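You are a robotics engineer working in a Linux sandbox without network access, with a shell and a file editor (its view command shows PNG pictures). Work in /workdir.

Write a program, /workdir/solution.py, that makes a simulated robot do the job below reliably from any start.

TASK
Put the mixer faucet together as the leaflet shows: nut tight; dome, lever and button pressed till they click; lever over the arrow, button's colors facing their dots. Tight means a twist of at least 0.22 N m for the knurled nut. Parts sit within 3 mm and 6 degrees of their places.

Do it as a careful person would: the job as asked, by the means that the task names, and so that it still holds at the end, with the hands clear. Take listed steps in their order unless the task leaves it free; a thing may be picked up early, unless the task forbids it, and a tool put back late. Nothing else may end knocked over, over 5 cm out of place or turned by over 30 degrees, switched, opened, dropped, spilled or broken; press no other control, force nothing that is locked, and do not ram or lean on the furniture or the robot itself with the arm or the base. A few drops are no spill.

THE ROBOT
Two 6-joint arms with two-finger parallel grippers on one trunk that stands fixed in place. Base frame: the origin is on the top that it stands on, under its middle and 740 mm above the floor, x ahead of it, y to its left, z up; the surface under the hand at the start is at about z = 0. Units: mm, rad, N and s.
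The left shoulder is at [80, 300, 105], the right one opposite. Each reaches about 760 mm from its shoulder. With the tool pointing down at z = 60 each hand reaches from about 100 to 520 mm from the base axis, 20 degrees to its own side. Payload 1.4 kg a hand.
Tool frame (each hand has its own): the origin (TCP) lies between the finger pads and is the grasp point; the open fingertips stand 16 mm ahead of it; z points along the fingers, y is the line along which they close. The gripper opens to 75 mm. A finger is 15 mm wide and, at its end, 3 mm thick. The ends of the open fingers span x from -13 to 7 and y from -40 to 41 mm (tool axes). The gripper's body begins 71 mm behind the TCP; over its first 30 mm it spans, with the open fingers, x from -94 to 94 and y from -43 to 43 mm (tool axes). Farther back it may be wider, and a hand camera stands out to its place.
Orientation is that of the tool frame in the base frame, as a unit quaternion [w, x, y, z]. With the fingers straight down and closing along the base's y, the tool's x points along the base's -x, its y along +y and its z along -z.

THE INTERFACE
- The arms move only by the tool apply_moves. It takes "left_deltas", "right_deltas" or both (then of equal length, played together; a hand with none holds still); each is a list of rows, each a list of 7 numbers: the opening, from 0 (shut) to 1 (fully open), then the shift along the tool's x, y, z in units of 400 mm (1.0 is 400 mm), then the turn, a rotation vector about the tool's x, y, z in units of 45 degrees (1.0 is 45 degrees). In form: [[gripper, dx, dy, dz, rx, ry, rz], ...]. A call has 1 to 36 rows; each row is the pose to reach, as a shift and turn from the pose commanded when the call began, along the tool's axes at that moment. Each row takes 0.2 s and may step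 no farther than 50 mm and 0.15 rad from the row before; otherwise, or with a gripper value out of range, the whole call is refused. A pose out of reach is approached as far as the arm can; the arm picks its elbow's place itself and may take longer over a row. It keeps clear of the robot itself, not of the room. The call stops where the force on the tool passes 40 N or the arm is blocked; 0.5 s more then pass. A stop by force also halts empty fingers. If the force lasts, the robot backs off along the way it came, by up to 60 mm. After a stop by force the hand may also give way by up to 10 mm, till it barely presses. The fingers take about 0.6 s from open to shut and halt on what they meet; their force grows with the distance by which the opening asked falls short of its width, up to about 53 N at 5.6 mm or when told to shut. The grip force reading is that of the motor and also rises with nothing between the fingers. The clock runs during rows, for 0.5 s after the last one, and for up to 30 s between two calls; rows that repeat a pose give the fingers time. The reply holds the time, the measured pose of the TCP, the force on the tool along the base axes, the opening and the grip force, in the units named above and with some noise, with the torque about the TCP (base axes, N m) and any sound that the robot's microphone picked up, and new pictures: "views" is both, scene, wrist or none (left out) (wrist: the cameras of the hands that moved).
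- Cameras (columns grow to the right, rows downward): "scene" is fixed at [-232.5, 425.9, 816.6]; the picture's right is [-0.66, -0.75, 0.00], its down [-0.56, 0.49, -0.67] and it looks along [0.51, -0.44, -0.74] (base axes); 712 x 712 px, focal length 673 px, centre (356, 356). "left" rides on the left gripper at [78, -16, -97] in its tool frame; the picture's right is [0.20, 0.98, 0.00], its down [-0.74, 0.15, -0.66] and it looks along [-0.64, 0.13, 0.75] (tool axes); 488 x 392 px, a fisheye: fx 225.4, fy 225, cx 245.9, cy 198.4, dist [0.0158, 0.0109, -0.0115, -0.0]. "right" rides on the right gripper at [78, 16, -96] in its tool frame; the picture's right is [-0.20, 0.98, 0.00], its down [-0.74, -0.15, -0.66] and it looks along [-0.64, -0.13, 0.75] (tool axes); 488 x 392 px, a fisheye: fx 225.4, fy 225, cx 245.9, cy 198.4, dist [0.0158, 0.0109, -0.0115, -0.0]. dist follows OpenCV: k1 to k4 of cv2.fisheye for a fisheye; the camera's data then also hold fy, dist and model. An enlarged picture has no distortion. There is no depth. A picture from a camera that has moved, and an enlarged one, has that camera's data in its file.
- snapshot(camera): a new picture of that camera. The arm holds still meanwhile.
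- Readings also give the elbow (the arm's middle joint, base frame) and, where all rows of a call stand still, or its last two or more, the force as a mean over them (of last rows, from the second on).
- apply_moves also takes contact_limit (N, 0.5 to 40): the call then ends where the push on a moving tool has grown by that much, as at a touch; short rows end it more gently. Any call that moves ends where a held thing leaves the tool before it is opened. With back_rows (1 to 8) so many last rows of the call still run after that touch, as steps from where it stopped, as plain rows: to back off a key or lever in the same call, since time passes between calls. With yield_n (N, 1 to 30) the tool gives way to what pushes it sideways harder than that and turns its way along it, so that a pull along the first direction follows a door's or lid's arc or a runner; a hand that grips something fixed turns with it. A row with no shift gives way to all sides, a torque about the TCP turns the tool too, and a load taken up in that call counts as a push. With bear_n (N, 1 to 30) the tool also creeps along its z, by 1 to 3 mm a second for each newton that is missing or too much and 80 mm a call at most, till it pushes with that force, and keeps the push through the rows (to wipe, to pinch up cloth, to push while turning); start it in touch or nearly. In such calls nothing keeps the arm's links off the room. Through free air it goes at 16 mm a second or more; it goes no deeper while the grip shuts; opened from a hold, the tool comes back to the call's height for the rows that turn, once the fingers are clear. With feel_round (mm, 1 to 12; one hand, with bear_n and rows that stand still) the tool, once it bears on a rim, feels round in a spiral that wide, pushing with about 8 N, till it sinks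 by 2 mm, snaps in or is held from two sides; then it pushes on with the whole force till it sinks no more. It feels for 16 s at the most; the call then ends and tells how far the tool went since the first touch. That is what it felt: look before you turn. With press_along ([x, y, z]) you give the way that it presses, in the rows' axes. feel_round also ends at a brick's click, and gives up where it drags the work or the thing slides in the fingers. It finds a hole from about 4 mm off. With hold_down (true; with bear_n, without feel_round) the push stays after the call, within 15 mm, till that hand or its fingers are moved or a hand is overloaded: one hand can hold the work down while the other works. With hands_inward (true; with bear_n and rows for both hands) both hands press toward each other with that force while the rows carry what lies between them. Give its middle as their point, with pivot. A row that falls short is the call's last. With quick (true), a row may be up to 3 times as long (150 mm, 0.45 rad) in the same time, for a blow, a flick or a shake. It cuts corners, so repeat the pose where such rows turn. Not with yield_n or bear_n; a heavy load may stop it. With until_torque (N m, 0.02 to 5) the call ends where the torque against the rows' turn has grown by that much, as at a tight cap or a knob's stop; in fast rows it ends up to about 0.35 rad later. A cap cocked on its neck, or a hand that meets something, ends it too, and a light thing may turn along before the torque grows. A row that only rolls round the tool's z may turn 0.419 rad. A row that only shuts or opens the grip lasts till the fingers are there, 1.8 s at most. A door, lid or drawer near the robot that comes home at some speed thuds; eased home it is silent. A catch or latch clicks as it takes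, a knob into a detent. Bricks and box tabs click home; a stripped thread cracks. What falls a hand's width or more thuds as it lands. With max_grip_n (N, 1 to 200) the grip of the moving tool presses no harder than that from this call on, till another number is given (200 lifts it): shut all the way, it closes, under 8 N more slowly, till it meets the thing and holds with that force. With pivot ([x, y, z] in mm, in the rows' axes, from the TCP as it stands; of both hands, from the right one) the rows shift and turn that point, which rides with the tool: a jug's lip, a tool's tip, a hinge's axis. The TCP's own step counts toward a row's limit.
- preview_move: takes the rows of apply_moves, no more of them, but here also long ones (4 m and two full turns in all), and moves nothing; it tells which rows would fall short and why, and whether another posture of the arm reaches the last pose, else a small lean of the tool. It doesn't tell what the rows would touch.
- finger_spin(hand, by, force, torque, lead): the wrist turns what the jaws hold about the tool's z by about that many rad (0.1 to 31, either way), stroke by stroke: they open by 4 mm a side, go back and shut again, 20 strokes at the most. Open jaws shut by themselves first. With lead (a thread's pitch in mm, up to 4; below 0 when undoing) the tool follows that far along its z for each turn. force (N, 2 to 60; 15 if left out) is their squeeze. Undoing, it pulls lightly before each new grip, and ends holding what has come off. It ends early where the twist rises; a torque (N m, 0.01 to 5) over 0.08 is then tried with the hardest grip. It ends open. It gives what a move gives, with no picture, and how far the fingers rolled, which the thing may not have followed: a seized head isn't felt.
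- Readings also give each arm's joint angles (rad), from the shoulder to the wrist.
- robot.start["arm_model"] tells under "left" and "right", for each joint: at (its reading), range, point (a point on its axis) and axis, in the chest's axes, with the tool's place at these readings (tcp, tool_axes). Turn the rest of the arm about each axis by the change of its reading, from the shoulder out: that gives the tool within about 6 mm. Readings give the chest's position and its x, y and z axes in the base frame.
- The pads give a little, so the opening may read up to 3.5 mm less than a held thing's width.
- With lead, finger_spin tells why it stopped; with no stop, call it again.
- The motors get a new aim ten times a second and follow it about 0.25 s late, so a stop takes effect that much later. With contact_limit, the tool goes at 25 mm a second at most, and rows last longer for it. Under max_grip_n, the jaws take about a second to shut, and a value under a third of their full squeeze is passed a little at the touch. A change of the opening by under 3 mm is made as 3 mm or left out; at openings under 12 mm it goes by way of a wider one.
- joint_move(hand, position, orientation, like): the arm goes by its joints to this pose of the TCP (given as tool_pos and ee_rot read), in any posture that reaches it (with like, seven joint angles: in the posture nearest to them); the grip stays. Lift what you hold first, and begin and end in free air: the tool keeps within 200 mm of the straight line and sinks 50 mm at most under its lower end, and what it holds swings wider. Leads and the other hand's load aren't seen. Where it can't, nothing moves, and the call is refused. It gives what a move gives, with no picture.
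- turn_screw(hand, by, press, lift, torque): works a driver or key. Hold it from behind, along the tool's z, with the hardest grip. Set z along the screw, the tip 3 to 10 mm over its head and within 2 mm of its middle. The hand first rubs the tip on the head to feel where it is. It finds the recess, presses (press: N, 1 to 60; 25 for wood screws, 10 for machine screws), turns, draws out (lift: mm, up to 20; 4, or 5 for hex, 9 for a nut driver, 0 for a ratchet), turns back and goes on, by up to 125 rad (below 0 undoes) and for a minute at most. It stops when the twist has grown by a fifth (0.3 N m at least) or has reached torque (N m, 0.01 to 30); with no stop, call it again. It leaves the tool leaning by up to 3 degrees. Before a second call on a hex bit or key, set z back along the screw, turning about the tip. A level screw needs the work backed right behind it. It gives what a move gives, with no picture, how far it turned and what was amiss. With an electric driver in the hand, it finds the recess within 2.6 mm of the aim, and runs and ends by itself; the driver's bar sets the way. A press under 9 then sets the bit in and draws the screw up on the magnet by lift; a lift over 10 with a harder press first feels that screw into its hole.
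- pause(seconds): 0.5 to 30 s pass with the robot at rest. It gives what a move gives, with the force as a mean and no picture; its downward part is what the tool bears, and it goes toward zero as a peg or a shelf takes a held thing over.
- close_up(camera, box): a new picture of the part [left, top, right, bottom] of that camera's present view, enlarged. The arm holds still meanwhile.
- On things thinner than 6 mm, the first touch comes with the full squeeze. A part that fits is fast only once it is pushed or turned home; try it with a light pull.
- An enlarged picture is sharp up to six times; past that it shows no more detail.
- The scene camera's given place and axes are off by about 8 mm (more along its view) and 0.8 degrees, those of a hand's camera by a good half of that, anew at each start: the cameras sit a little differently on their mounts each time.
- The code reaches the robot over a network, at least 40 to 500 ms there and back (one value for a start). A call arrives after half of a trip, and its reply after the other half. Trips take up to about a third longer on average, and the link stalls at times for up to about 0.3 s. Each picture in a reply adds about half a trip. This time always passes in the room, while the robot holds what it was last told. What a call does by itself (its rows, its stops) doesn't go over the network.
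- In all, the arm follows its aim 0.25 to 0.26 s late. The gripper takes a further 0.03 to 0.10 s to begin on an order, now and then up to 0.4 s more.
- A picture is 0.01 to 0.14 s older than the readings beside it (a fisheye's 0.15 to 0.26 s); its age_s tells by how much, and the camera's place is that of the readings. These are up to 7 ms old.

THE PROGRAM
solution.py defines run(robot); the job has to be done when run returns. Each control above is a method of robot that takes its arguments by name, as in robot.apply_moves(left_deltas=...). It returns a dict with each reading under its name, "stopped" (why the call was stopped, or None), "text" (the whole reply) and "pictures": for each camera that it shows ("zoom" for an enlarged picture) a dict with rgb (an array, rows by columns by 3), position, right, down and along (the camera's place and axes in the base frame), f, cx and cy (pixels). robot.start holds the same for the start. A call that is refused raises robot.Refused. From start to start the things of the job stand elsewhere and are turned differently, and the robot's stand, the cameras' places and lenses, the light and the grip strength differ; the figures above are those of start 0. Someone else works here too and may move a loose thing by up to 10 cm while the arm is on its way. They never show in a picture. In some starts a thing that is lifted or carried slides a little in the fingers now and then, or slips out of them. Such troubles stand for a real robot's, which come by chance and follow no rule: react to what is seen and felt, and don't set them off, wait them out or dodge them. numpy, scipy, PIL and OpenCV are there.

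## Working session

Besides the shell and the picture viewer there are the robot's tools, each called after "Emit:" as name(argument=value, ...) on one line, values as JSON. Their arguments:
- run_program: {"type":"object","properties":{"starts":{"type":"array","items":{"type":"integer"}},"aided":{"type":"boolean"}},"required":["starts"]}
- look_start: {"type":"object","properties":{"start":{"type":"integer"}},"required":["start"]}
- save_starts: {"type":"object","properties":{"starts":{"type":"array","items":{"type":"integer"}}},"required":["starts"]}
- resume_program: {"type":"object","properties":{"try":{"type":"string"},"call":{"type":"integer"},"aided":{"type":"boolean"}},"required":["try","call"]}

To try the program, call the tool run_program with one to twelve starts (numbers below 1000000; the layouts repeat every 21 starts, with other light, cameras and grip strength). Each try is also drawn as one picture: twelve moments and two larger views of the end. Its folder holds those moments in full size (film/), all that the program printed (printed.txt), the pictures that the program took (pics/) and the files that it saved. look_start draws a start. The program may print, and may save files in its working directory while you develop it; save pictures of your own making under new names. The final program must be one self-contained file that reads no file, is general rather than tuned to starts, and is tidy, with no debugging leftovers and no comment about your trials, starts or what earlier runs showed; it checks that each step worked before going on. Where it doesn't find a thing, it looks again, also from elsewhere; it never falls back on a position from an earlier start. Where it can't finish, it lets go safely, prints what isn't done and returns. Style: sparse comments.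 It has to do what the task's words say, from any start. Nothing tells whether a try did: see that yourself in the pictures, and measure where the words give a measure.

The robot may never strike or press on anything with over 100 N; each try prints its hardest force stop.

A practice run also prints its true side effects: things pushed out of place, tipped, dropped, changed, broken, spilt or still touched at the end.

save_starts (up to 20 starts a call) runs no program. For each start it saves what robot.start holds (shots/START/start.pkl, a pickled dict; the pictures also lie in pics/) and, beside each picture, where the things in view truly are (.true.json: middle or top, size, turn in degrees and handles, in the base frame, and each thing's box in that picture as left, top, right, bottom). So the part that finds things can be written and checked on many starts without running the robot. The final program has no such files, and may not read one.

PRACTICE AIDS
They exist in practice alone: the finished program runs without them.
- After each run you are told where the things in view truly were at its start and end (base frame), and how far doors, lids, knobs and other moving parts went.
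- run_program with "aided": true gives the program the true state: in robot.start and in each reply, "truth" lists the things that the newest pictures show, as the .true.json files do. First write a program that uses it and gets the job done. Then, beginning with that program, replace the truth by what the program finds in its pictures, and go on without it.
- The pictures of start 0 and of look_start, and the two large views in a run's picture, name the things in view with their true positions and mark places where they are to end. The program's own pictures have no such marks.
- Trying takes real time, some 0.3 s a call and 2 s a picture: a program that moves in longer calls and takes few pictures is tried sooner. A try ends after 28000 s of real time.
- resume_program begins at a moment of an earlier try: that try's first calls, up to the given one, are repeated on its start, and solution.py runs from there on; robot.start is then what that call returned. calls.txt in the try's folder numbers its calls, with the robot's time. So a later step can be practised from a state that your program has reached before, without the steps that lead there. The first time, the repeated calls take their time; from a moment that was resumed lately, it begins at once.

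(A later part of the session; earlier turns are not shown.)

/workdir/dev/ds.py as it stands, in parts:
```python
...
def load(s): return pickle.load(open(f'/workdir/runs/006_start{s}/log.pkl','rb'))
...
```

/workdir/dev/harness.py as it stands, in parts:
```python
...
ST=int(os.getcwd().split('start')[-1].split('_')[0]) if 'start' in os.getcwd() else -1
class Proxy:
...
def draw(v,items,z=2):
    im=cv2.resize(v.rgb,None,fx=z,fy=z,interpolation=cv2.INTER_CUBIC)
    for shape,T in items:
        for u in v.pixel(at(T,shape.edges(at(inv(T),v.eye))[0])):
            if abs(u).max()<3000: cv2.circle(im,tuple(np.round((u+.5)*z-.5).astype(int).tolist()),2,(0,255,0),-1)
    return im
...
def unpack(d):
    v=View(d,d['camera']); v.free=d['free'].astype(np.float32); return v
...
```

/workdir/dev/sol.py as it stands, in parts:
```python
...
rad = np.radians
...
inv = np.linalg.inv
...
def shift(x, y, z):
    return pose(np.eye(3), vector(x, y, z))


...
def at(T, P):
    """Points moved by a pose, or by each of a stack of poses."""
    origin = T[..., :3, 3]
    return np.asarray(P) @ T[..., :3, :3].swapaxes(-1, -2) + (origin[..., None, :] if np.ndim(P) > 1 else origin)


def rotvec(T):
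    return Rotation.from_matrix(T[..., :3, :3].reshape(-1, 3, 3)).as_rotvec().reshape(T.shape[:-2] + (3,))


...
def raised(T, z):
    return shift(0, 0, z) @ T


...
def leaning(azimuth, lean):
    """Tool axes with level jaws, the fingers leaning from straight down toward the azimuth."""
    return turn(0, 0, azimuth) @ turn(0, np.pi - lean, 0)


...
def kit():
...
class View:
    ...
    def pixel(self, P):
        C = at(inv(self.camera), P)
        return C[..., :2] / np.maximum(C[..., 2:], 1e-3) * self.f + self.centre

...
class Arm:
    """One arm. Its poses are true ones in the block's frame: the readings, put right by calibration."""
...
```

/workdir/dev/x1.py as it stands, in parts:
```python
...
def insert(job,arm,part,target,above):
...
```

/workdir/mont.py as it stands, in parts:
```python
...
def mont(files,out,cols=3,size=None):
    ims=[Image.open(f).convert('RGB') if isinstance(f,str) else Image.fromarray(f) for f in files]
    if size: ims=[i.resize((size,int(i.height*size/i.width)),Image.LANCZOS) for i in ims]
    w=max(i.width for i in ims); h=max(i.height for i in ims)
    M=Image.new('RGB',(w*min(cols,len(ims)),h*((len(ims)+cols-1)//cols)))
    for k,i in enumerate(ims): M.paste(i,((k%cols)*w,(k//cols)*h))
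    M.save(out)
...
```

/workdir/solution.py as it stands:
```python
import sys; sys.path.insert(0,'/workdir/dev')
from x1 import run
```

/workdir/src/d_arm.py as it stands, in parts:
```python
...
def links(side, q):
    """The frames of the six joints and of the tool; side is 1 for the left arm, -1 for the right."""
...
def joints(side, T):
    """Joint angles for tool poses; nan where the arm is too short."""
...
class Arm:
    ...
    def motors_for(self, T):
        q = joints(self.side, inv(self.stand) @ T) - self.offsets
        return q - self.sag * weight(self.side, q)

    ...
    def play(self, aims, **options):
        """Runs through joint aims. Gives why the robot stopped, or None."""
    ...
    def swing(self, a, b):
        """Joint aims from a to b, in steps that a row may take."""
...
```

View /workdir/pics/m.png

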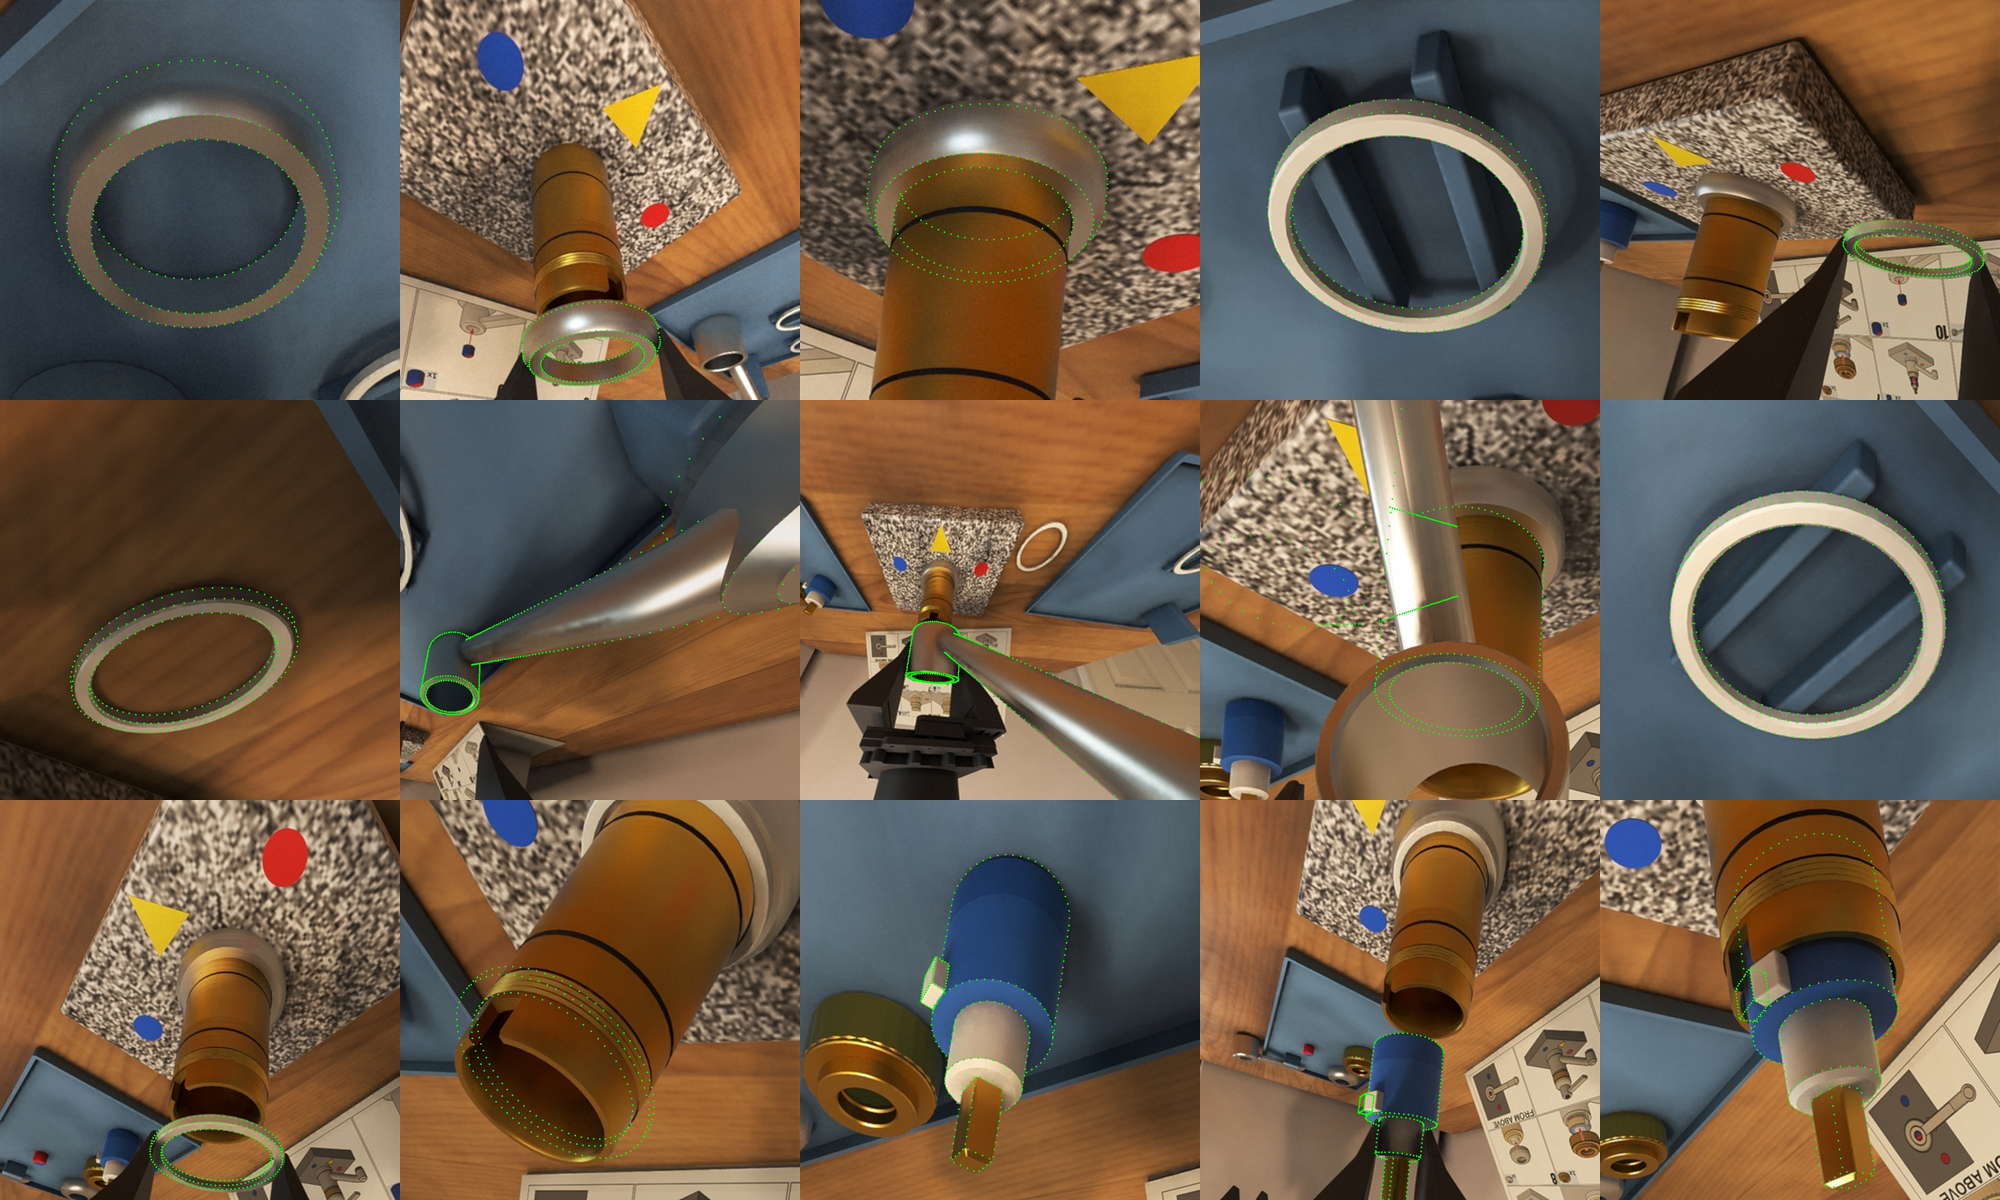

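```bash
cd /workdir; cd dev; python3 - <<'E'
from harness import *
sys.path.insert(0,'/workdir'); from mont import mont
I=[]
for n in (13,7):
    l,name,d,T,s=pickle.load(open(f'../runs/011_start0/v_{n:03}.pkl','rb')); v=unpack(d); sh=[p for p in kit() if p.name==name][0].shape
    u=(v.pixel(at(T,[0,0,40]))*5).astype(int); u=np.clip(u,450,488*5-450)
    for it in ([],[(sh,T)]): I.append(draw(v,it,5)[u[1]-450:u[1]+450,u[0]-450:u[0]+450].copy())
mont(I,'../pics/m.png',2,800)
E
```

```text
(no output)
```

View /workdir/pics/m.png

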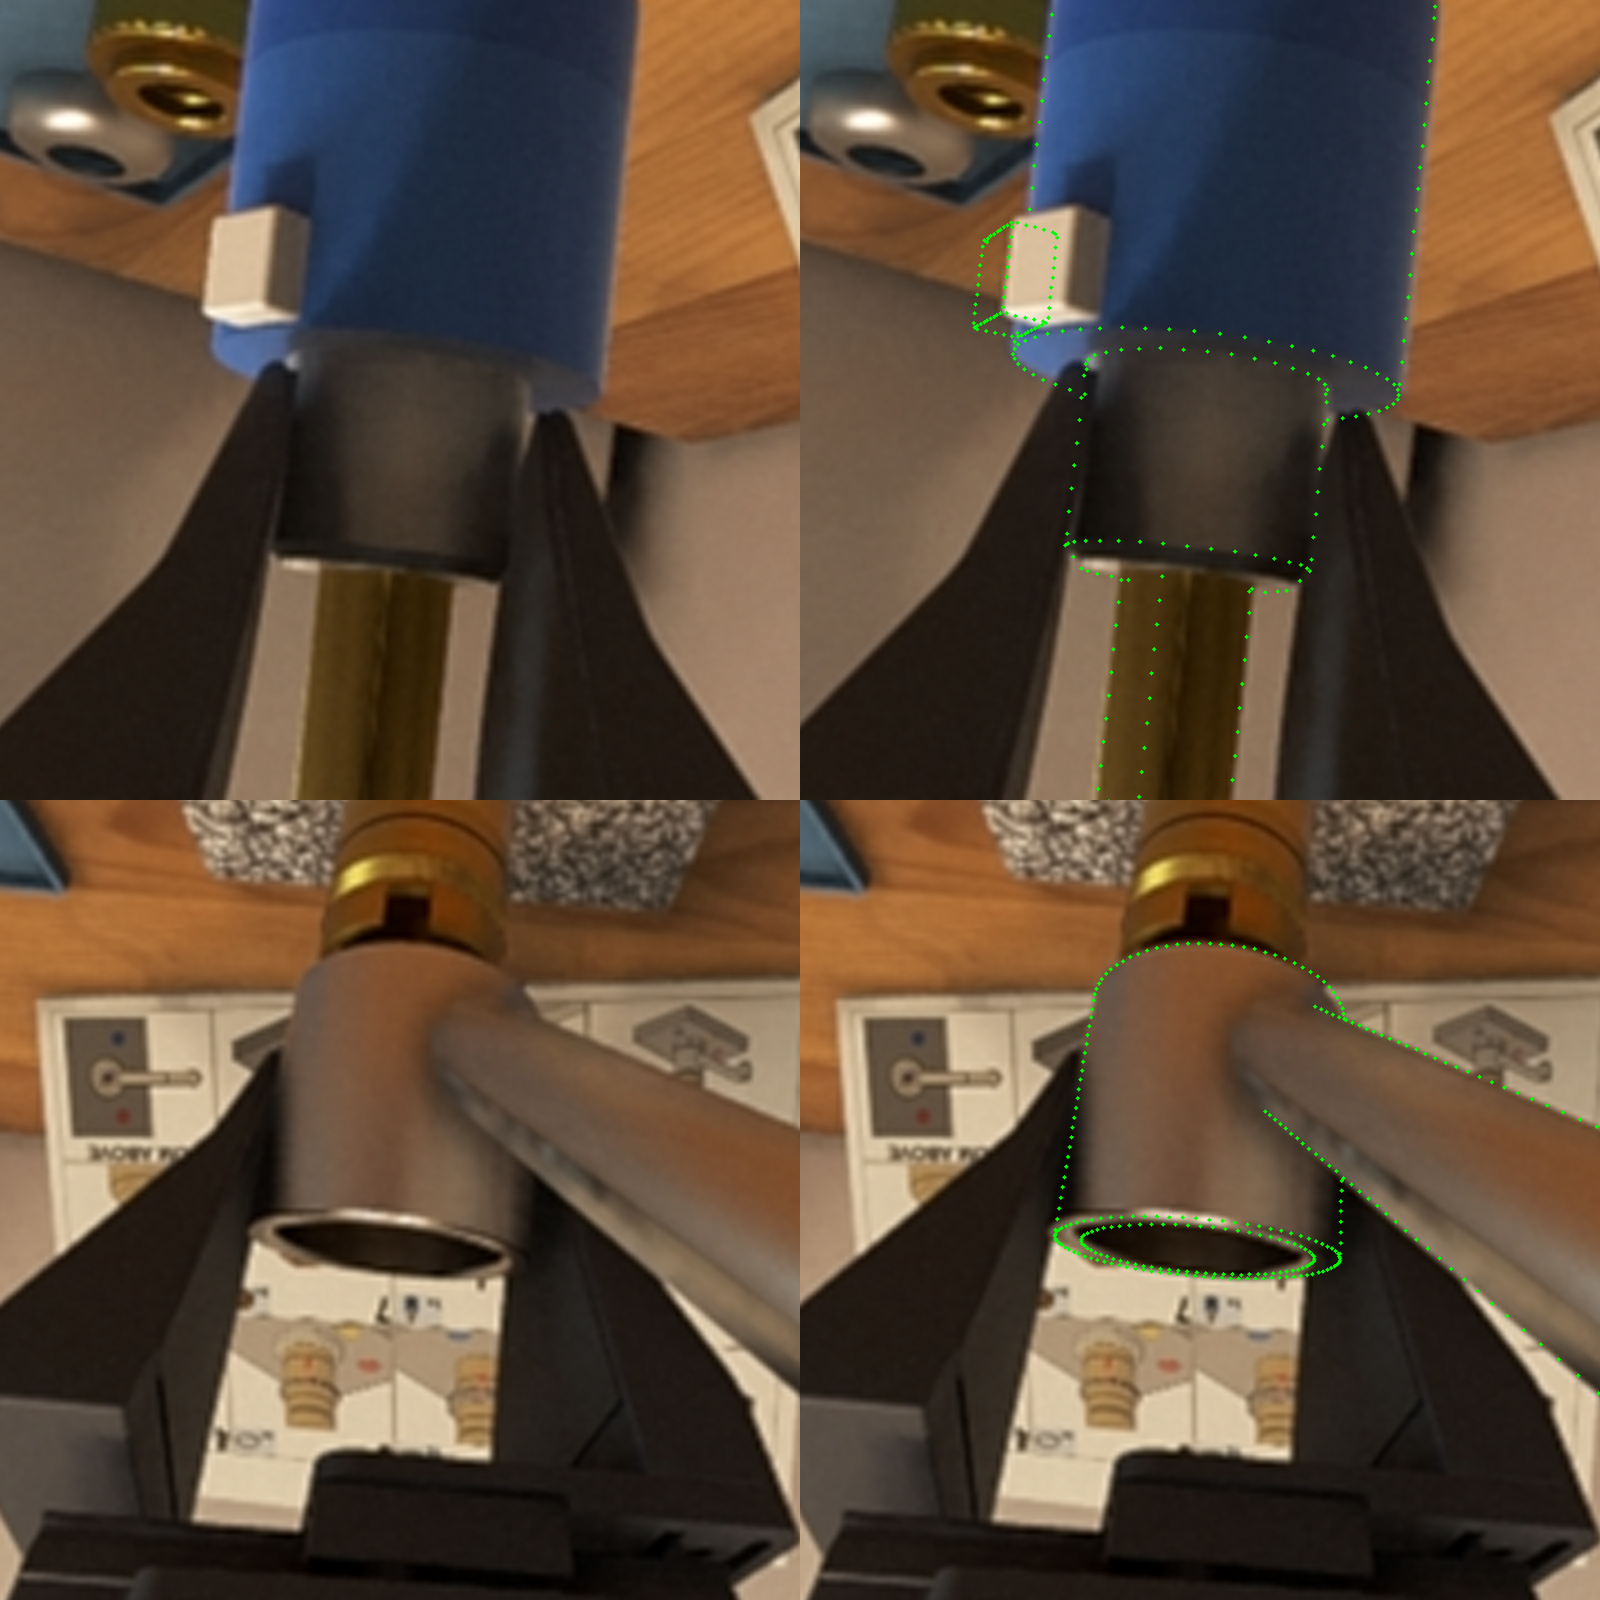

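```bash
cd /workdir; cat > dev/x2.py <<'E'
from harness import *
def run(robot):
    robot=Proxy(robot); a=Arm(robot,'right'); log=[]; rng=np.random.default_rng(1)
    q0=a.motors_for(shift(300,-60,200)@leaning(.8,rad(28))); a.play(a.swing(a.aim,q0)+[q0]*2)
    def do(q,n,tag): a.play([q]*n); log.append((tag,q.copy(),a.motors.copy()))
    for d in list(np.arange(0,1.6,.25))+list(np.arange(1.5,-1.6,-.25))+list(np.arange(-1.5,.6,.25)): do(q0+rad(d),1,'ramp')
    for k in range(4): do(a.aim,1,'hold')
    for k in range(14): do(q0+rad(rng.uniform(-1.5,1.5,6)),1,'rand1'); do(a.aim,1,'after')
    for k in range(8):
        q=q0+rad(rng.uniform(-1,1,6)); a.play([q+rad(x) for x in (1,-.85,.7,-.6,.5,-.4,.3,-.2,.1,0)]); log.append(('dith',q,a.motors.copy()))
    pickle.dump(log,open('log.pkl','wb')); print(time.time()-robot.t0,robot.t,time.ctime(robot.t0),time.ctime())
E
printf "import sys; sys.path.insert(0,'/workdir/dev')\nfrom x2 import run\n" > solution.py
```

```text
(no output)
```

Emit:
run_program(starts=[0,4,9], aided=true)

```text
start 0: the program ran to its end; ended at 72 s after 70 calls; force stops 0; side effects: none; picture: runs/012_start0/film.png
truly, at the start (base frame, mm): foot ring middle [277.0, 218.0, 10.0], turned -98.0 degrees; glide ring middle [275.0, 394.0, 15.0], turned -94.0 degrees; glide ring middle [269.0, 307.0, 15.0], turned -94.0 degrees; swivel spout middle [354.0, 316.0, 57.0], turned 176.0 degrees; valve cartridge middle [352.0, -236.0, 42.0], turned -66.0 degrees; knurled nut middle [370.0, -310.0, 18.0], turned -92.0 degrees; dome cover middle [367.0, -398.0, 13.0], turned -92.0 degrees; faucet lever middle [253.0, -414.0, 11.0], turned 70.0 degrees; hot and cold button middle [299.0, -345.0, 11.0], turned -63.0 degrees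; parts tray middle [311.0, 304.0, 37.0], turned -94.0 degrees; parts tray middle [328.0, -309.0, 11.0], turned -92.0 degrees; faucet block middle [315.0, -13.0, 61.0], turned -90.0 degrees; leaflet middle [572.0, -23.0, 133.0], turned -80.0 degrees
truly, at the end (base frame, mm): foot ring middle [277.0, 218.0, 10.0], turned -98.0 degrees; glide ring middle [275.0, 394.0, 15.0], turned -94.0 degrees; glide ring middle [269.0, 307.0, 15.0], turned -94.0 degrees; swivel spout middle [354.0, 316.0, 57.0], turned 176.0 degrees; valve cartridge middle [352.0, -236.0, 42.0], turned -66.0 degrees; knurled nut middle [370.0, -310.0, 18.0], turned -92.0 degrees; dome cover middle [367.0, -398.0, 13.0], turned -92.0 degrees; faucet lever middle [253.0, -414.0, 11.0], turned 70.0 degrees; hot and cold button middle [299.0, -345.0, 11.0], turned -63.0 degrees; parts tray middle [311.0, 304.0, 37.0], turned -94.0 degrees; faucet block middle [315.0, -13.0, 61.0], turned -90.0 degrees; leaflet middle [572.0, -23.0, 133.0], turned -80.0 degrees; parts tray middle [328.0, -309.0, 11.0], turned -92.0 degrees
55.72196912765503 72.3 Fri Dec 25 23:14:04 2026 Fri Dec 25 23:15:00 2026

start 4: the program ran to its end; ended at 72 s after 70 calls; force stops 0; side effects: none; picture: runs/012_start4/film.png
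truly, at the start (base frame, mm): foot ring middle [177.0, 396.0, 6.0], turned 97.0 degrees; glide ring middle [294.0, 435.0, 15.0], turned -92.0 degrees; glide ring middle [292.0, 347.0, 15.0], turned -92.0 degrees; swivel spout middle [376.0, 360.0, 57.0], turned 178.0 degrees; valve cartridge middle [333.0, -116.0, 42.0], turned -146.0 degrees; knurled nut middle [363.0, -198.0, 18.0], turned -87.0 degrees; dome cover middle [368.0, -286.0, 13.0], turned -87.0 degrees; faucet lever middle [235.0, -137.0, 12.0], turned -125.0 degrees; hot and cold button middle [111.0, -180.0, 7.0], turned 58.0 degrees; parts tray middle [334.0, 346.0, 37.0], turned -92.0 degrees; parts tray middle [321.0, -201.0, 11.0], turned -87.0 degrees; leaflet middle [542.0, 150.0, 133.0], turned -90.0 degrees; faucet block middle [315.0, 87.0, 61.0], turned -90.0 degrees
truly, at the end (base frame, mm): foot ring middle [177.0, 396.0, 6.0], turned 97.0 degrees; glide ring middle [294.0, 435.0, 15.0], turned -92.0 degrees; glide ring middle [292.0, 347.0, 15.0], turned -92.0 degrees; swivel spout middle [376.0, 360.0, 57.0], turned 178.0 degrees; valve cartridge middle [333.0, -116.0, 42.0], turned -146.0 degrees; knurled nut middle [363.0, -198.0, 18.0], turned -87.0 degrees; dome cover middle [368.0, -286.0, 13.0], turned -87.0 degrees; faucet lever middle [235.0, -137.0, 12.0], turned -125.0 degrees; hot and cold button middle [111.0, -180.0, 7.0], turned 58.0 degrees; parts tray middle [334.0, 346.0, 37.0], turned -92.0 degrees; leaflet middle [542.0, 150.0, 133.0], turned -90.0 degrees; faucet block middle [315.0, 87.0, 61.0], turned -90.0 degrees; parts tray middle [321.0, -201.0, 11.0], turned -87.0 degrees
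52.59099721908569 71.6 Fri Dec 25 23:14:04 2026 Fri Dec 25 23:14:57 2026

start 9: the program ran to its end; ended at 82 s after 70 calls; force stops 0; side effects: none; picture: runs/012_start9/film.png
truly, at the start (base frame, mm): foot ring middle [225.0, 356.0, 6.0], turned 55.0 degrees; glide ring middle [278.0, 260.0, 15.0], turned -90.0 degrees; glide ring middle [278.0, 172.0, 15.0], turned -90.0 degrees; swivel spout middle [364.0, 84.0, 31.0], turned 1.0 degrees; valve cartridge middle [337.0, -322.0, 42.0], turned -162.0 degrees; knurled nut middle [362.0, -398.0, 18.0], turned -90.0 degrees; dome cover middle [362.0, -486.0, 13.0], turned -90.0 degrees; faucet lever middle [278.0, -451.0, 19.0], turned 0.0 degrees; hot and cold button middle [198.0, -374.0, 7.0], turned -87.0 degrees; parts tray middle [320.0, 172.0, 37.0], turned -90.0 degrees; parts tray middle [320.0, -398.0, 11.0], turned -90.0 degrees; faucet block middle [315.0, -113.0, 61.0], turned -90.0 degrees
truly, at the end (base frame, mm): foot ring middle [225.0, 356.0, 6.0], turned 55.0 degrees; glide ring middle [278.0, 260.0, 15.0], turned -90.0 degrees; glide ring middle [278.0, 172.0, 15.0], turned -90.0 degrees; swivel spout middle [364.0, 84.0, 31.0], turned 1.0 degrees; valve cartridge middle [337.0, -322.0, 42.0], turned -162.0 degrees; knurled nut middle [362.0, -398.0, 18.0], turned -90.0 degrees; dome cover middle [362.0, -486.0, 13.0], turned -90.0 degrees; faucet lever middle [278.0, -451.0, 19.0], turned 0.0 degrees; hot and cold button middle [198.0, -374.0, 7.0], turned -87.0 degrees; parts tray middle [320.0, 172.0, 37.0], turned -90.0 degrees; faucet block middle [315.0, -113.0, 61.0], turned -90.0 degrees; leaflet middle [550.0, -207.0, 133.0], turned -85.0 degrees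; parts tray middle [320.0, -398.0, 11.0], turned -90.0 degrees
62.37664437294006 81.6 Fri Dec 25 23:14:05 2026 Fri Dec 25 23:15:07 2026
```

```bash
cd /workdir; tail -qn1 runs/012_*/printed.txt; python3 - <<'E'
import pickle,numpy as np
np.set_printoptions(precision=2,suppress=True,linewidth=200,floatmode='fixed',sign=' ')
L=[pickle.load(open(f'runs/012_start{s}/log.pkl','rb')) for s in (0,4)]
for i in range(len(L[0])):
    l=L[0]; o=f"{l[i][0]:6}"
    for l in L: o+=f" | lead {np.degrees(l[i][1]-l[i][2])} moved {np.degrees(l[i][2]-l[max(i-1,0)][2])}"
    print(o)
E
```

```text
55.72196912765503 72.3 Fri Dec 25 23:14:04 2026 Fri Dec 25 23:15:00 2026
52.59099721908569 71.6 Fri Dec 25 23:14:04 2026 Fri Dec 25 23:14:57 2026
62.37664437294006 81.6 Fri Dec 25 23:14:05 2026 Fri Dec 25 23:15:07 2026
ramp   | lead [ 0.15 -0.41 -0.04 -0.32 -0.08 -0.71] moved [ 0.00  0.00  0.00  0.00  0.00  0.00] | lead [ 0.07 -0.53  0.13 -0.36  0.05 -0.27] moved [ 0.00  0.00  0.00  0.00  0.00  0.00]
ramp   | lead [ 0.08 -0.09 -0.06  0.02  0.04 -0.54] moved [ 0.31 -0.07  0.27 -0.09  0.13  0.08] | lead [ 0.12 -0.01 -0.06  0.05  0.29 -0.05] moved [ 0.21 -0.27  0.44 -0.17  0.02  0.03]
ramp   | lead [ 0.15  0.06  0.20  0.13  0.25 -0.19] moved [ 0.19  0.10 -0.01  0.14  0.04 -0.10] | lead [-0.06  0.32  0.09  0.33  0.18  0.22] moved [ 0.43 -0.08  0.10 -0.02  0.36 -0.02]
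ramp   | lead [ 0.13  0.40  0.18  0.50  0.17  0.02] moved [ 0.27 -0.10  0.27 -0.11  0.33  0.04] | lead [-0.03  0.46  0.30  0.39  0.15  0.13] moved [ 0.21  0.11  0.04  0.19  0.28  0.33]
ramp   | lead [ 0.21  0.54  0.28  0.50  0.27  0.31] moved [ 0.18  0.12  0.15  0.25  0.15 -0.05] | lead [ 0.04  0.49  0.25  0.29 -0.06 -0.07] moved [ 0.18  0.22  0.30  0.34  0.46  0.46]
ramp   | lead [ 0.40  0.57  0.38  0.37  0.50  0.23] moved [ 0.06  0.22  0.15  0.38  0.03  0.34] | lead [ 0.20  0.68 -0.19  0.55  0.25  0.31] moved [ 0.09  0.06  0.69 -0.01 -0.06 -0.13]
ramp   | lead [ 0.16  0.65  0.34  0.45  0.33  0.33] moved [ 0.49  0.17  0.29  0.17  0.42  0.15] | lead [ 0.27  0.84 -0.16  0.76  0.13  0.50] moved [ 0.18  0.08  0.22  0.04  0.37  0.06]
ramp   | lead [ 0.16  0.54  0.48  0.30  0.33  0.33] moved [-0.00  0.11 -0.14  0.15 -0.00 -0.00] | lead [ 0.26  0.65  0.07  0.49  0.12  0.49] moved [ 0.01  0.20 -0.24  0.27  0.01  0.01]
ramp   | lead [ 0.00  0.28  0.19  0.10  0.21  0.12] moved [-0.10  0.00  0.04 -0.05 -0.13 -0.04] | lead [ 0.13  0.41 -0.19  0.24 -0.01  0.24] moved [-0.12 -0.02  0.02  0.00 -0.12 -0.00]
ramp   | lead [-0.03  0.07 -0.09 -0.15 -0.04 -0.15] moved [-0.22 -0.03  0.04 -0.00  0.01  0.01] | lead [ 0.08  0.26 -0.59  0.16  0.01 -0.04] moved [-0.20 -0.10  0.15 -0.17 -0.27  0.03]
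ramp   | lead [-0.17 -0.16 -0.32 -0.27 -0.24 -0.30] moved [-0.11 -0.02 -0.02 -0.13 -0.05 -0.10] | lead [-0.27 -0.23 -0.23 -0.30 -0.29 -0.27] moved [ 0.10  0.24 -0.62  0.21  0.05 -0.02]
ramp   | lead [-0.32 -0.49 -0.43 -0.47 -0.47 -0.21] moved [-0.10  0.08 -0.14 -0.05 -0.03 -0.34] | lead [-0.17 -0.33 -0.60 -0.23  0.06 -0.13] moved [-0.34 -0.15  0.13 -0.32 -0.60 -0.39]
ramp   | lead [-0.43 -0.50 -0.87 -0.25 -0.76 -0.54] moved [-0.14 -0.23  0.19 -0.47  0.04  0.08] | lead [-0.35 -0.57 -0.37 -0.40 -0.38 -0.40] moved [-0.07 -0.01 -0.48 -0.08  0.19  0.03]
ramp   | lead [-0.37 -0.44 -1.00 -0.24 -0.37 -0.48] moved [-0.31 -0.31 -0.12 -0.26 -0.64 -0.31] | lead [-0.23 -0.50 -0.61 -0.34 -0.19 -0.46] moved [-0.37 -0.31 -0.02 -0.30 -0.44 -0.19]
ramp   | lead [-0.46 -0.45 -0.96 -0.17 -0.60 -0.69] moved [-0.16 -0.25 -0.29 -0.32 -0.02 -0.04] | lead [-0.32 -0.76 -0.68 -0.48 -0.44 -0.15] moved [-0.16  0.00 -0.17 -0.11  0.00 -0.57]
ramp   | lead [-0.48 -0.58 -0.49 -0.34 -0.70 -0.42] moved [-0.23 -0.12 -0.72 -0.08 -0.14 -0.52] | lead [-0.13 -0.63 -0.72 -0.34 -0.27 -0.37] moved [-0.44 -0.37 -0.21 -0.39 -0.42 -0.03]
ramp   | lead [-0.57 -0.62 -0.70 -0.44 -0.93 -0.63] moved [-0.16 -0.21 -0.04 -0.16 -0.02 -0.04] | lead [-0.14 -0.62 -0.52 -0.39 -0.00 -0.09] moved [-0.24 -0.27 -0.44 -0.21 -0.52 -0.53]
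ramp   | lead [-0.46 -0.38 -0.80 -0.01 -0.51 -0.30] moved [-0.36 -0.49 -0.15 -0.68 -0.67 -0.58] | lead [-0.29 -0.78 -0.42 -0.56 -0.28 -0.40] moved [-0.11 -0.09 -0.35 -0.08  0.03  0.06]
ramp   | lead [-0.53 -0.38 -0.97 -0.13 -0.79 -0.48] moved [-0.18 -0.26 -0.08 -0.12  0.03 -0.07] | lead [-0.04 -0.59 -0.56 -0.34  0.14 -0.05] moved [-0.49 -0.45 -0.11 -0.47 -0.68 -0.59]
ramp   | lead [-0.44 -0.57 -0.34 -0.46 -0.78 -0.38] moved [-0.34 -0.06 -0.88  0.08 -0.25 -0.35] | lead [-0.19 -0.70 -0.59 -0.59 -0.12 -0.20] moved [-0.10 -0.13 -0.22  0.01  0.01 -0.10]
ramp   | lead [-0.42 -0.59 -0.29 -0.49 -0.78 -0.36] moved [-0.01  0.02 -0.05  0.02 -0.01 -0.01] | lead [-0.18 -0.72 -0.55 -0.62 -0.11 -0.19] moved [-0.01  0.02 -0.05  0.02 -0.01 -0.01]
ramp   | lead [-0.22 -0.33 -0.00 -0.12 -0.44 -0.15] moved [ 0.05 -0.01 -0.04 -0.12 -0.09  0.04] | lead [ 0.01 -0.38 -0.36 -0.29  0.17  0.11] moved [ 0.06 -0.09  0.06 -0.08 -0.03 -0.04]
ramp   | lead [-0.06 -0.05  0.17  0.18 -0.17  0.01] moved [ 0.09 -0.03  0.08 -0.05 -0.02  0.09] | lead [ 0.17 -0.08 -0.15  0.07  0.40  0.33] moved [ 0.09 -0.05  0.05 -0.11  0.02  0.03]
ramp   | lead [ 0.04  0.21  0.29  0.32  0.00  0.20] moved [ 0.16 -0.01  0.14  0.10  0.08  0.05] | lead [ 0.21  0.01  0.27  0.08 -0.03  0.15] moved [ 0.21  0.16 -0.17  0.24  0.68  0.43]
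ramp   | lead [ 0.21  0.39  0.20  0.46  0.21  0.10] moved [ 0.08  0.07  0.34  0.11  0.04  0.35] | lead [ 0.34  0.25  0.17  0.41  0.22  0.40] moved [ 0.12  0.02  0.35 -0.08  0.00  0.00]
ramp   | lead [ 0.37  0.64 -0.18  0.65  0.51  0.42] moved [ 0.09  0.00  0.62  0.06 -0.04 -0.07] | lead [ 0.31  0.30  0.39  0.37  0.47  0.48] moved [ 0.28  0.20  0.02  0.30 -0.00  0.17]
ramp   | lead [ 0.38  0.53  0.05  0.54  0.63  0.26] moved [ 0.24  0.36  0.02  0.36  0.12  0.41] | lead [-0.11  0.19  0.44  0.15 -0.10  0.01] moved [ 0.67  0.36  0.21  0.47  0.82  0.72]
ramp   | lead [ 0.22  0.79 -0.09  0.72  0.31  0.22] moved [ 0.41 -0.01  0.39  0.07  0.58  0.29] | lead [ 0.26  0.30  0.72  0.29  0.33  0.37] moved [-0.12  0.14 -0.03  0.12 -0.17 -0.10]
ramp   | lead [ 0.14  0.65 -0.02  0.73  0.19  0.30] moved [ 0.34  0.39  0.18  0.24  0.37  0.17] | lead [ 0.13  0.31  0.74  0.31 -0.10  0.13] moved [ 0.39  0.24  0.22  0.23  0.68  0.49]
hold   | lead [ 0.07  0.57  0.02  0.65  0.04  0.18] moved [ 0.07  0.08 -0.04  0.08  0.15  0.12] | lead [ 0.16  0.26  0.75  0.17  0.03  0.16] moved [-0.04  0.05 -0.01  0.13 -0.13 -0.03]
hold   | lead [ 0.05  0.59  0.01  0.65  0.03  0.17] moved [ 0.01 -0.02  0.02  0.00  0.01  0.01] | lead [ 0.16  0.26  0.75  0.17  0.03  0.16] moved [ 0.00  0.00  0.00  0.00  0.00  0.00]
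hold   | lead [ 0.05  0.49  0.12  0.52  0.03  0.17] moved [-0.00  0.10 -0.12  0.13 -0.00 -0.00] | lead [ 0.16  0.27  0.72  0.20  0.03  0.16] moved [ 0.00 -0.01  0.03 -0.02  0.00  0.00]
hold   | lead [ 0.04  0.47  0.14  0.52  0.03  0.16] moved [ 0.01  0.02 -0.02  0.00  0.01  0.01] | lead [ 0.15  0.28  0.71  0.20  0.02  0.15] moved [ 0.01 -0.02  0.02 -0.00  0.01  0.01]
rand1  | lead [-0.06  0.49 -1.03  0.72 -0.34 -0.27] moved [-0.36  0.83 -0.40  0.65 -0.70 -0.30] | lead [-0.12  0.11 -0.50  0.17 -0.42 -0.44] moved [-0.20  1.03 -0.36  0.88 -0.62 -0.14]
after  | lead [-0.10  0.50 -1.06  0.79 -0.36 -0.31] moved [ 0.04 -0.01  0.03 -0.08  0.02  0.04] | lead [-0.10  0.10 -0.49  0.17 -0.42 -0.43] moved [-0.01  0.02 -0.02  0.00 -0.01 -0.01]
rand1  | lead [ 0.42 -0.69  0.09 -0.44  0.21  0.12] moved [ 0.42 -0.43  0.07 -1.53  0.76 -0.08] | lead [ 0.23 -0.54  0.46 -0.51  0.17 -0.08] moved [ 0.61 -0.99  0.27 -2.08  0.74 -0.00]
after  | lead [ 0.38 -0.66  0.14 -0.41  0.13  0.08] moved [ 0.04 -0.03 -0.05 -0.04  0.08  0.04] | lead [ 0.21 -0.53  0.43 -0.49  0.16 -0.10] moved [ 0.03 -0.01  0.03 -0.02  0.01  0.02]
rand1  | lead [-0.12  0.47 -0.65  0.58 -0.06 -0.19] moved [-1.00  0.01  0.05  0.29 -1.67 -0.14] | lead [-0.44  0.41 -0.12  0.34 -0.42 -0.23] moved [-0.85  0.20 -0.18  0.45 -1.28 -0.27]
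after  | lead [-0.13  0.45 -0.61  0.56 -0.12 -0.20] moved [ 0.02  0.02 -0.05  0.02  0.07  0.02] | lead [-0.44  0.41 -0.12  0.34 -0.48 -0.24] moved [ 0.00 -0.00 -0.00  0.00  0.06  0.00]
rand1  | lead [-0.15 -0.64  0.32  0.02  0.42  0.34] moved [-0.36 -0.49  0.41  0.02  0.51  1.19] | lead [-0.09 -0.63  0.24  0.09  0.31  0.52] moved [-0.73 -0.54  0.98 -0.27  0.26  0.98]
after  | lead [-0.18 -0.68  0.38 -0.05  0.38  0.27] moved [ 0.02  0.04 -0.06  0.07  0.04  0.07] | lead [-0.10 -0.66  0.26  0.04  0.31  0.50] moved [ 0.01  0.03 -0.03  0.05  0.01  0.01]
rand1  | lead [ 0.29  0.64 -0.25  0.06 -0.26  0.19] moved [ 1.81  0.07  0.00 -0.13 -0.33  0.04] | lead [ 0.33  0.70 -0.34 -0.02 -0.01  0.23] moved [ 1.84  0.03 -0.02  0.05 -0.66  0.24]
after  | lead [ 0.26  0.64 -0.28  0.08 -0.22  0.38] moved [ 0.03 -0.00  0.03 -0.02 -0.04 -0.19] | lead [ 0.33  0.70 -0.37  0.00 -0.01  0.23] moved [ 0.00 -0.01  0.03 -0.02  0.00  0.00]
rand1  | lead [-0.71 -0.56 -0.19  0.66  0.09 -0.13] moved [-0.37 -0.63  0.16  0.92  1.05  0.36] | lead [-0.63 -0.41 -0.06  0.27  0.07 -0.17] moved [-0.37 -0.72 -0.06  1.23  1.27  0.24]
after  | lead [-0.69 -0.65 -0.09  0.53  0.10 -0.12] moved [-0.01  0.09 -0.10  0.13 -0.01 -0.01] | lead [-0.56 -0.22 -0.09  0.28  0.11 -0.11] moved [-0.07 -0.19  0.03 -0.01 -0.03 -0.06]
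rand1  | lead [-0.60  0.62 -0.71 -0.24  0.09 -0.17] moved [-1.53 -0.02  0.13 -1.37  0.10 -0.15] | lead [-0.33  1.04 -0.75  0.12  0.16 -0.35] moved [-1.67 -0.02  0.17 -1.98  0.03  0.05]
after  | lead [-0.55  0.54 -0.59 -0.34  0.05 -0.22] moved [-0.05  0.08 -0.12  0.10  0.03  0.06] | lead [-0.33  0.98 -0.68  0.04  0.16 -0.35] moved [-0.00  0.05 -0.07  0.08 -0.00  0.00]
rand1  | lead [-0.03 -0.24  0.18  0.60 -0.19 -0.47] moved [ 1.14 -0.03  0.37  0.40 -0.15 -0.05] | lead [ 0.37  0.24  0.05  0.76 -0.08 -0.34] moved [ 0.97 -0.07  0.42  0.63 -0.15 -0.30]
after  | lead [-0.04 -0.18  0.09  0.57 -0.20 -0.48] moved [ 0.01 -0.06  0.09  0.03  0.01  0.01] | lead [ 0.37  0.25  0.02  0.78 -0.08 -0.34] moved [ 0.00 -0.01  0.03 -0.02  0.00  0.00]
rand1  | lead [-0.83  1.00 -0.42  0.84 -0.62 -0.41] moved [-0.55  0.50  0.03  0.56 -0.53  0.07] | lead [-0.29  0.28 -0.15  0.28 -0.33 -0.05] moved [-0.68  1.65 -0.30  1.34 -0.71 -0.14]
after  | lead [-0.82  1.02 -0.43  0.84 -0.62 -0.40] moved [-0.01 -0.02  0.02  0.00 -0.01 -0.01] | lead [-0.27  0.28 -0.18  0.30 -0.35 -0.09] moved [-0.02 -0.01  0.03 -0.02  0.02  0.03]
rand1  | lead [-0.37 -0.51 -0.04  0.57  0.08 -0.56] moved [-0.32 -0.68  0.13  0.50  1.36 -0.83] | lead [-0.30 -0.92  0.23  0.41 -0.12 -0.73] moved [ 0.16 -1.01  0.10  0.11  1.83 -0.35]
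after  | lead [-0.33 -0.51 -0.04  0.57  0.15 -0.53] moved [-0.03 -0.00 -0.00  0.00 -0.07 -0.03] | lead [-0.33 -0.80  0.15  0.49 -0.13 -0.75] moved [ 0.03 -0.12  0.09 -0.08  0.01  0.02]
rand1  | lead [-0.15 -0.36 -0.76  0.14 -0.00 -0.64] moved [ 0.06 -0.38  0.08  0.01  0.03 -0.46] | lead [-0.10 -0.78 -0.29 -0.08 -0.03 -0.53] moved [ 0.02 -0.24 -0.20  0.15 -0.22 -0.79]
after  | lead [-0.12 -0.36 -0.68  0.07  0.01 -0.55] moved [-0.03  0.00 -0.07  0.07 -0.02 -0.09] | lead [-0.07 -0.78 -0.28 -0.08 -0.02 -0.51] moved [-0.03  0.00 -0.00 -0.00 -0.01 -0.02]
rand1  | lead [-0.16  0.77 -0.48  0.41 -0.20  0.06] moved [-0.13  0.76  0.28  0.39 -1.84 -0.01] | lead [-0.30  0.60  0.06  0.60 -0.56  0.09] moved [ 0.06  0.51  0.13  0.05 -1.52  0.01]
after  | lead [-0.15  0.76 -0.47  0.41 -0.19  0.08] moved [-0.01  0.02 -0.02  0.00 -0.01 -0.01] | lead [-0.23  0.61  0.00  0.65 -0.58  0.04] moved [-0.07 -0.01  0.06 -0.05  0.02  0.04]
rand1  | lead [ 0.52 -0.02 -0.39 -0.89  0.43  0.54] moved [ 1.37  0.13 -0.73 -1.52  0.94  0.84] | lead [ 0.36 -0.09 -0.66 -0.15  0.29  0.31] moved [ 1.45  0.06  0.01 -2.02  0.69  1.04]
after  | lead [ 0.49 -0.05 -0.23 -0.90  0.47  0.61] moved [ 0.04  0.03 -0.15  0.01 -0.04 -0.07] | lead [ 0.25 -0.16 -0.55 -0.25  0.15  0.09] moved [ 0.11  0.06 -0.10  0.10  0.14  0.22]
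rand1  | lead [ 0.22  0.64 -0.05 -0.31  0.33 -0.42] moved [ 0.06  0.70  0.03  0.07  0.43 -1.09] | lead [ 0.24  0.86 -0.37  0.43  0.34  0.00] moved [-0.20  0.38  0.03 -0.01  0.10 -2.03]
after  | lead [ 0.22  0.64 -0.05 -0.31  0.33 -0.42] moved [ 0.00  0.00  0.00  0.00  0.00  0.00] | lead [ 0.22  0.86 -0.40  0.45  0.38 -0.03] moved [ 0.02 -0.00  0.03 -0.02 -0.05  0.03]
dith   | lead [-0.08 -0.22  0.10 -0.05 -0.21 -0.14] moved [-0.02 -1.17  0.02 -0.17 -0.52  0.21] | lead [ 0.15 -0.13 -0.38  0.06  0.06  0.22] moved [-0.25 -1.04  0.15  0.48 -0.73  0.25]
dith   | lead [-0.19 -0.05 -0.37 -0.02 -0.23  0.00] moved [-0.17  0.06 -0.39 -0.36 -0.20  0.07] | lead [ 0.09  0.34 -1.03  0.32  0.11  0.25] moved [-0.22 -0.24 -0.21 -0.58 -0.28  0.18]
dith   | lead [ 0.03  0.34 -0.34  0.17  0.10  0.04] moved [-1.39  0.52 -0.05  1.25  0.45 -0.02] | lead [ 0.07  0.17 -0.29  0.06  0.12  0.19] moved [-1.14  1.08 -0.78  1.70  0.78  0.08]
dith   | lead [-0.01  0.16 -0.52  0.22 -0.21 -0.05] moved [ 1.56  0.18  1.03 -0.81  0.09 -0.38] | lead [-0.05 -0.09  0.14 -0.31 -0.12 -0.20] moved [ 1.64  0.26  0.43 -0.40  0.02 -0.08]
dith   | lead [-0.15 -0.14 -0.34  0.16 -0.27 -0.21] moved [ 0.40 -0.48 -1.28 -0.48 -0.52  1.30] | lead [-0.07 -0.27  0.01 -0.19 -0.23 -0.09] moved [ 0.28 -0.60 -0.98 -0.66 -0.46  1.03]
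dith   | lead [-0.35 -0.00 -0.23 -0.02 -0.26 -0.14] moved [-0.40 -0.37  0.12  0.88  0.80 -0.68] | lead [ 0.06 -0.19 -0.02 -0.04 -0.02 -0.02] moved [-0.73 -0.31  0.27  0.55  0.61 -0.68]
dith   | lead [-0.20 -0.06 -0.20  0.30 -0.19  0.05] moved [-0.36  1.48  0.67 -0.43 -0.50 -0.37] | lead [-0.26  0.15 -0.10  0.05 -0.28 -0.30] moved [ 0.10  1.09  0.78 -0.20 -0.18  0.10]
dith   | lead [ 0.05 -0.00 -0.30  0.03 -0.11  0.17] moved [-1.21 -1.33 -0.79  0.17 -0.35  0.29] | lead [-0.08 -0.46  0.15 -0.08 -0.04 -0.01] moved [-1.14 -0.66 -1.13  0.02 -0.51  0.12]
```

```bash
cd /workdir; cat > dev/x2.py <<'E'
from harness import *
def run(robot):
    robot=Proxy(robot); a=Arm(robot,'right'); T0=shift(300,-60,230)@leaning(.8,rad(28)); Q=lambda T:joints(-1,T)
    P=lambda: links(-1,a.motors)[-1]
    q0=Q(T0); a.play(a.swing(a.aim,q0)+[q0]*2); mode=ST
    def rep(tag,T): print(tag,P()[:3,3]-T[:3,3],np.degrees(rotvec(P()@inv(T))),a.reply['time_s'])
    def line(tag,d,n,rows=1,**kw):
        a.play([Q(raised(T0,20))]*2); a.play([q0]*2); T=T0; rep(tag+' start',T)
        for k in range(n):
            a.play([Q(shift(*np.array(d)*(i+1)/rows)@T) for i in range(rows)],**kw); T=shift(*d)@T; rep(tag,T)
    if ST==0:
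        for k in range(8): a.play([Q(raised(T0,20))]*2); a.play([q0]*2); rep('repeat',T0)
        line('0.1',[0,0,-.1],10); line('0.4',[0,0,-.4],12); line('0.9',[0,0,-.9],12)
    if ST==21:
        line('2',[0,0,-2],12); line('2 slow',[0,0,-2],12,contact_limit=20); line('2 rows5',[0,0,-2],12,5); line('2 rows12',[0,0,-2],8,12)
    if ST==42:
        line('x .3',[.3,0,0],24); line('x 1.5',[1.5,0,0],14); line('y 6 rows 8',[0,-6,0],8,8)
E

```

```text
(no output)
```

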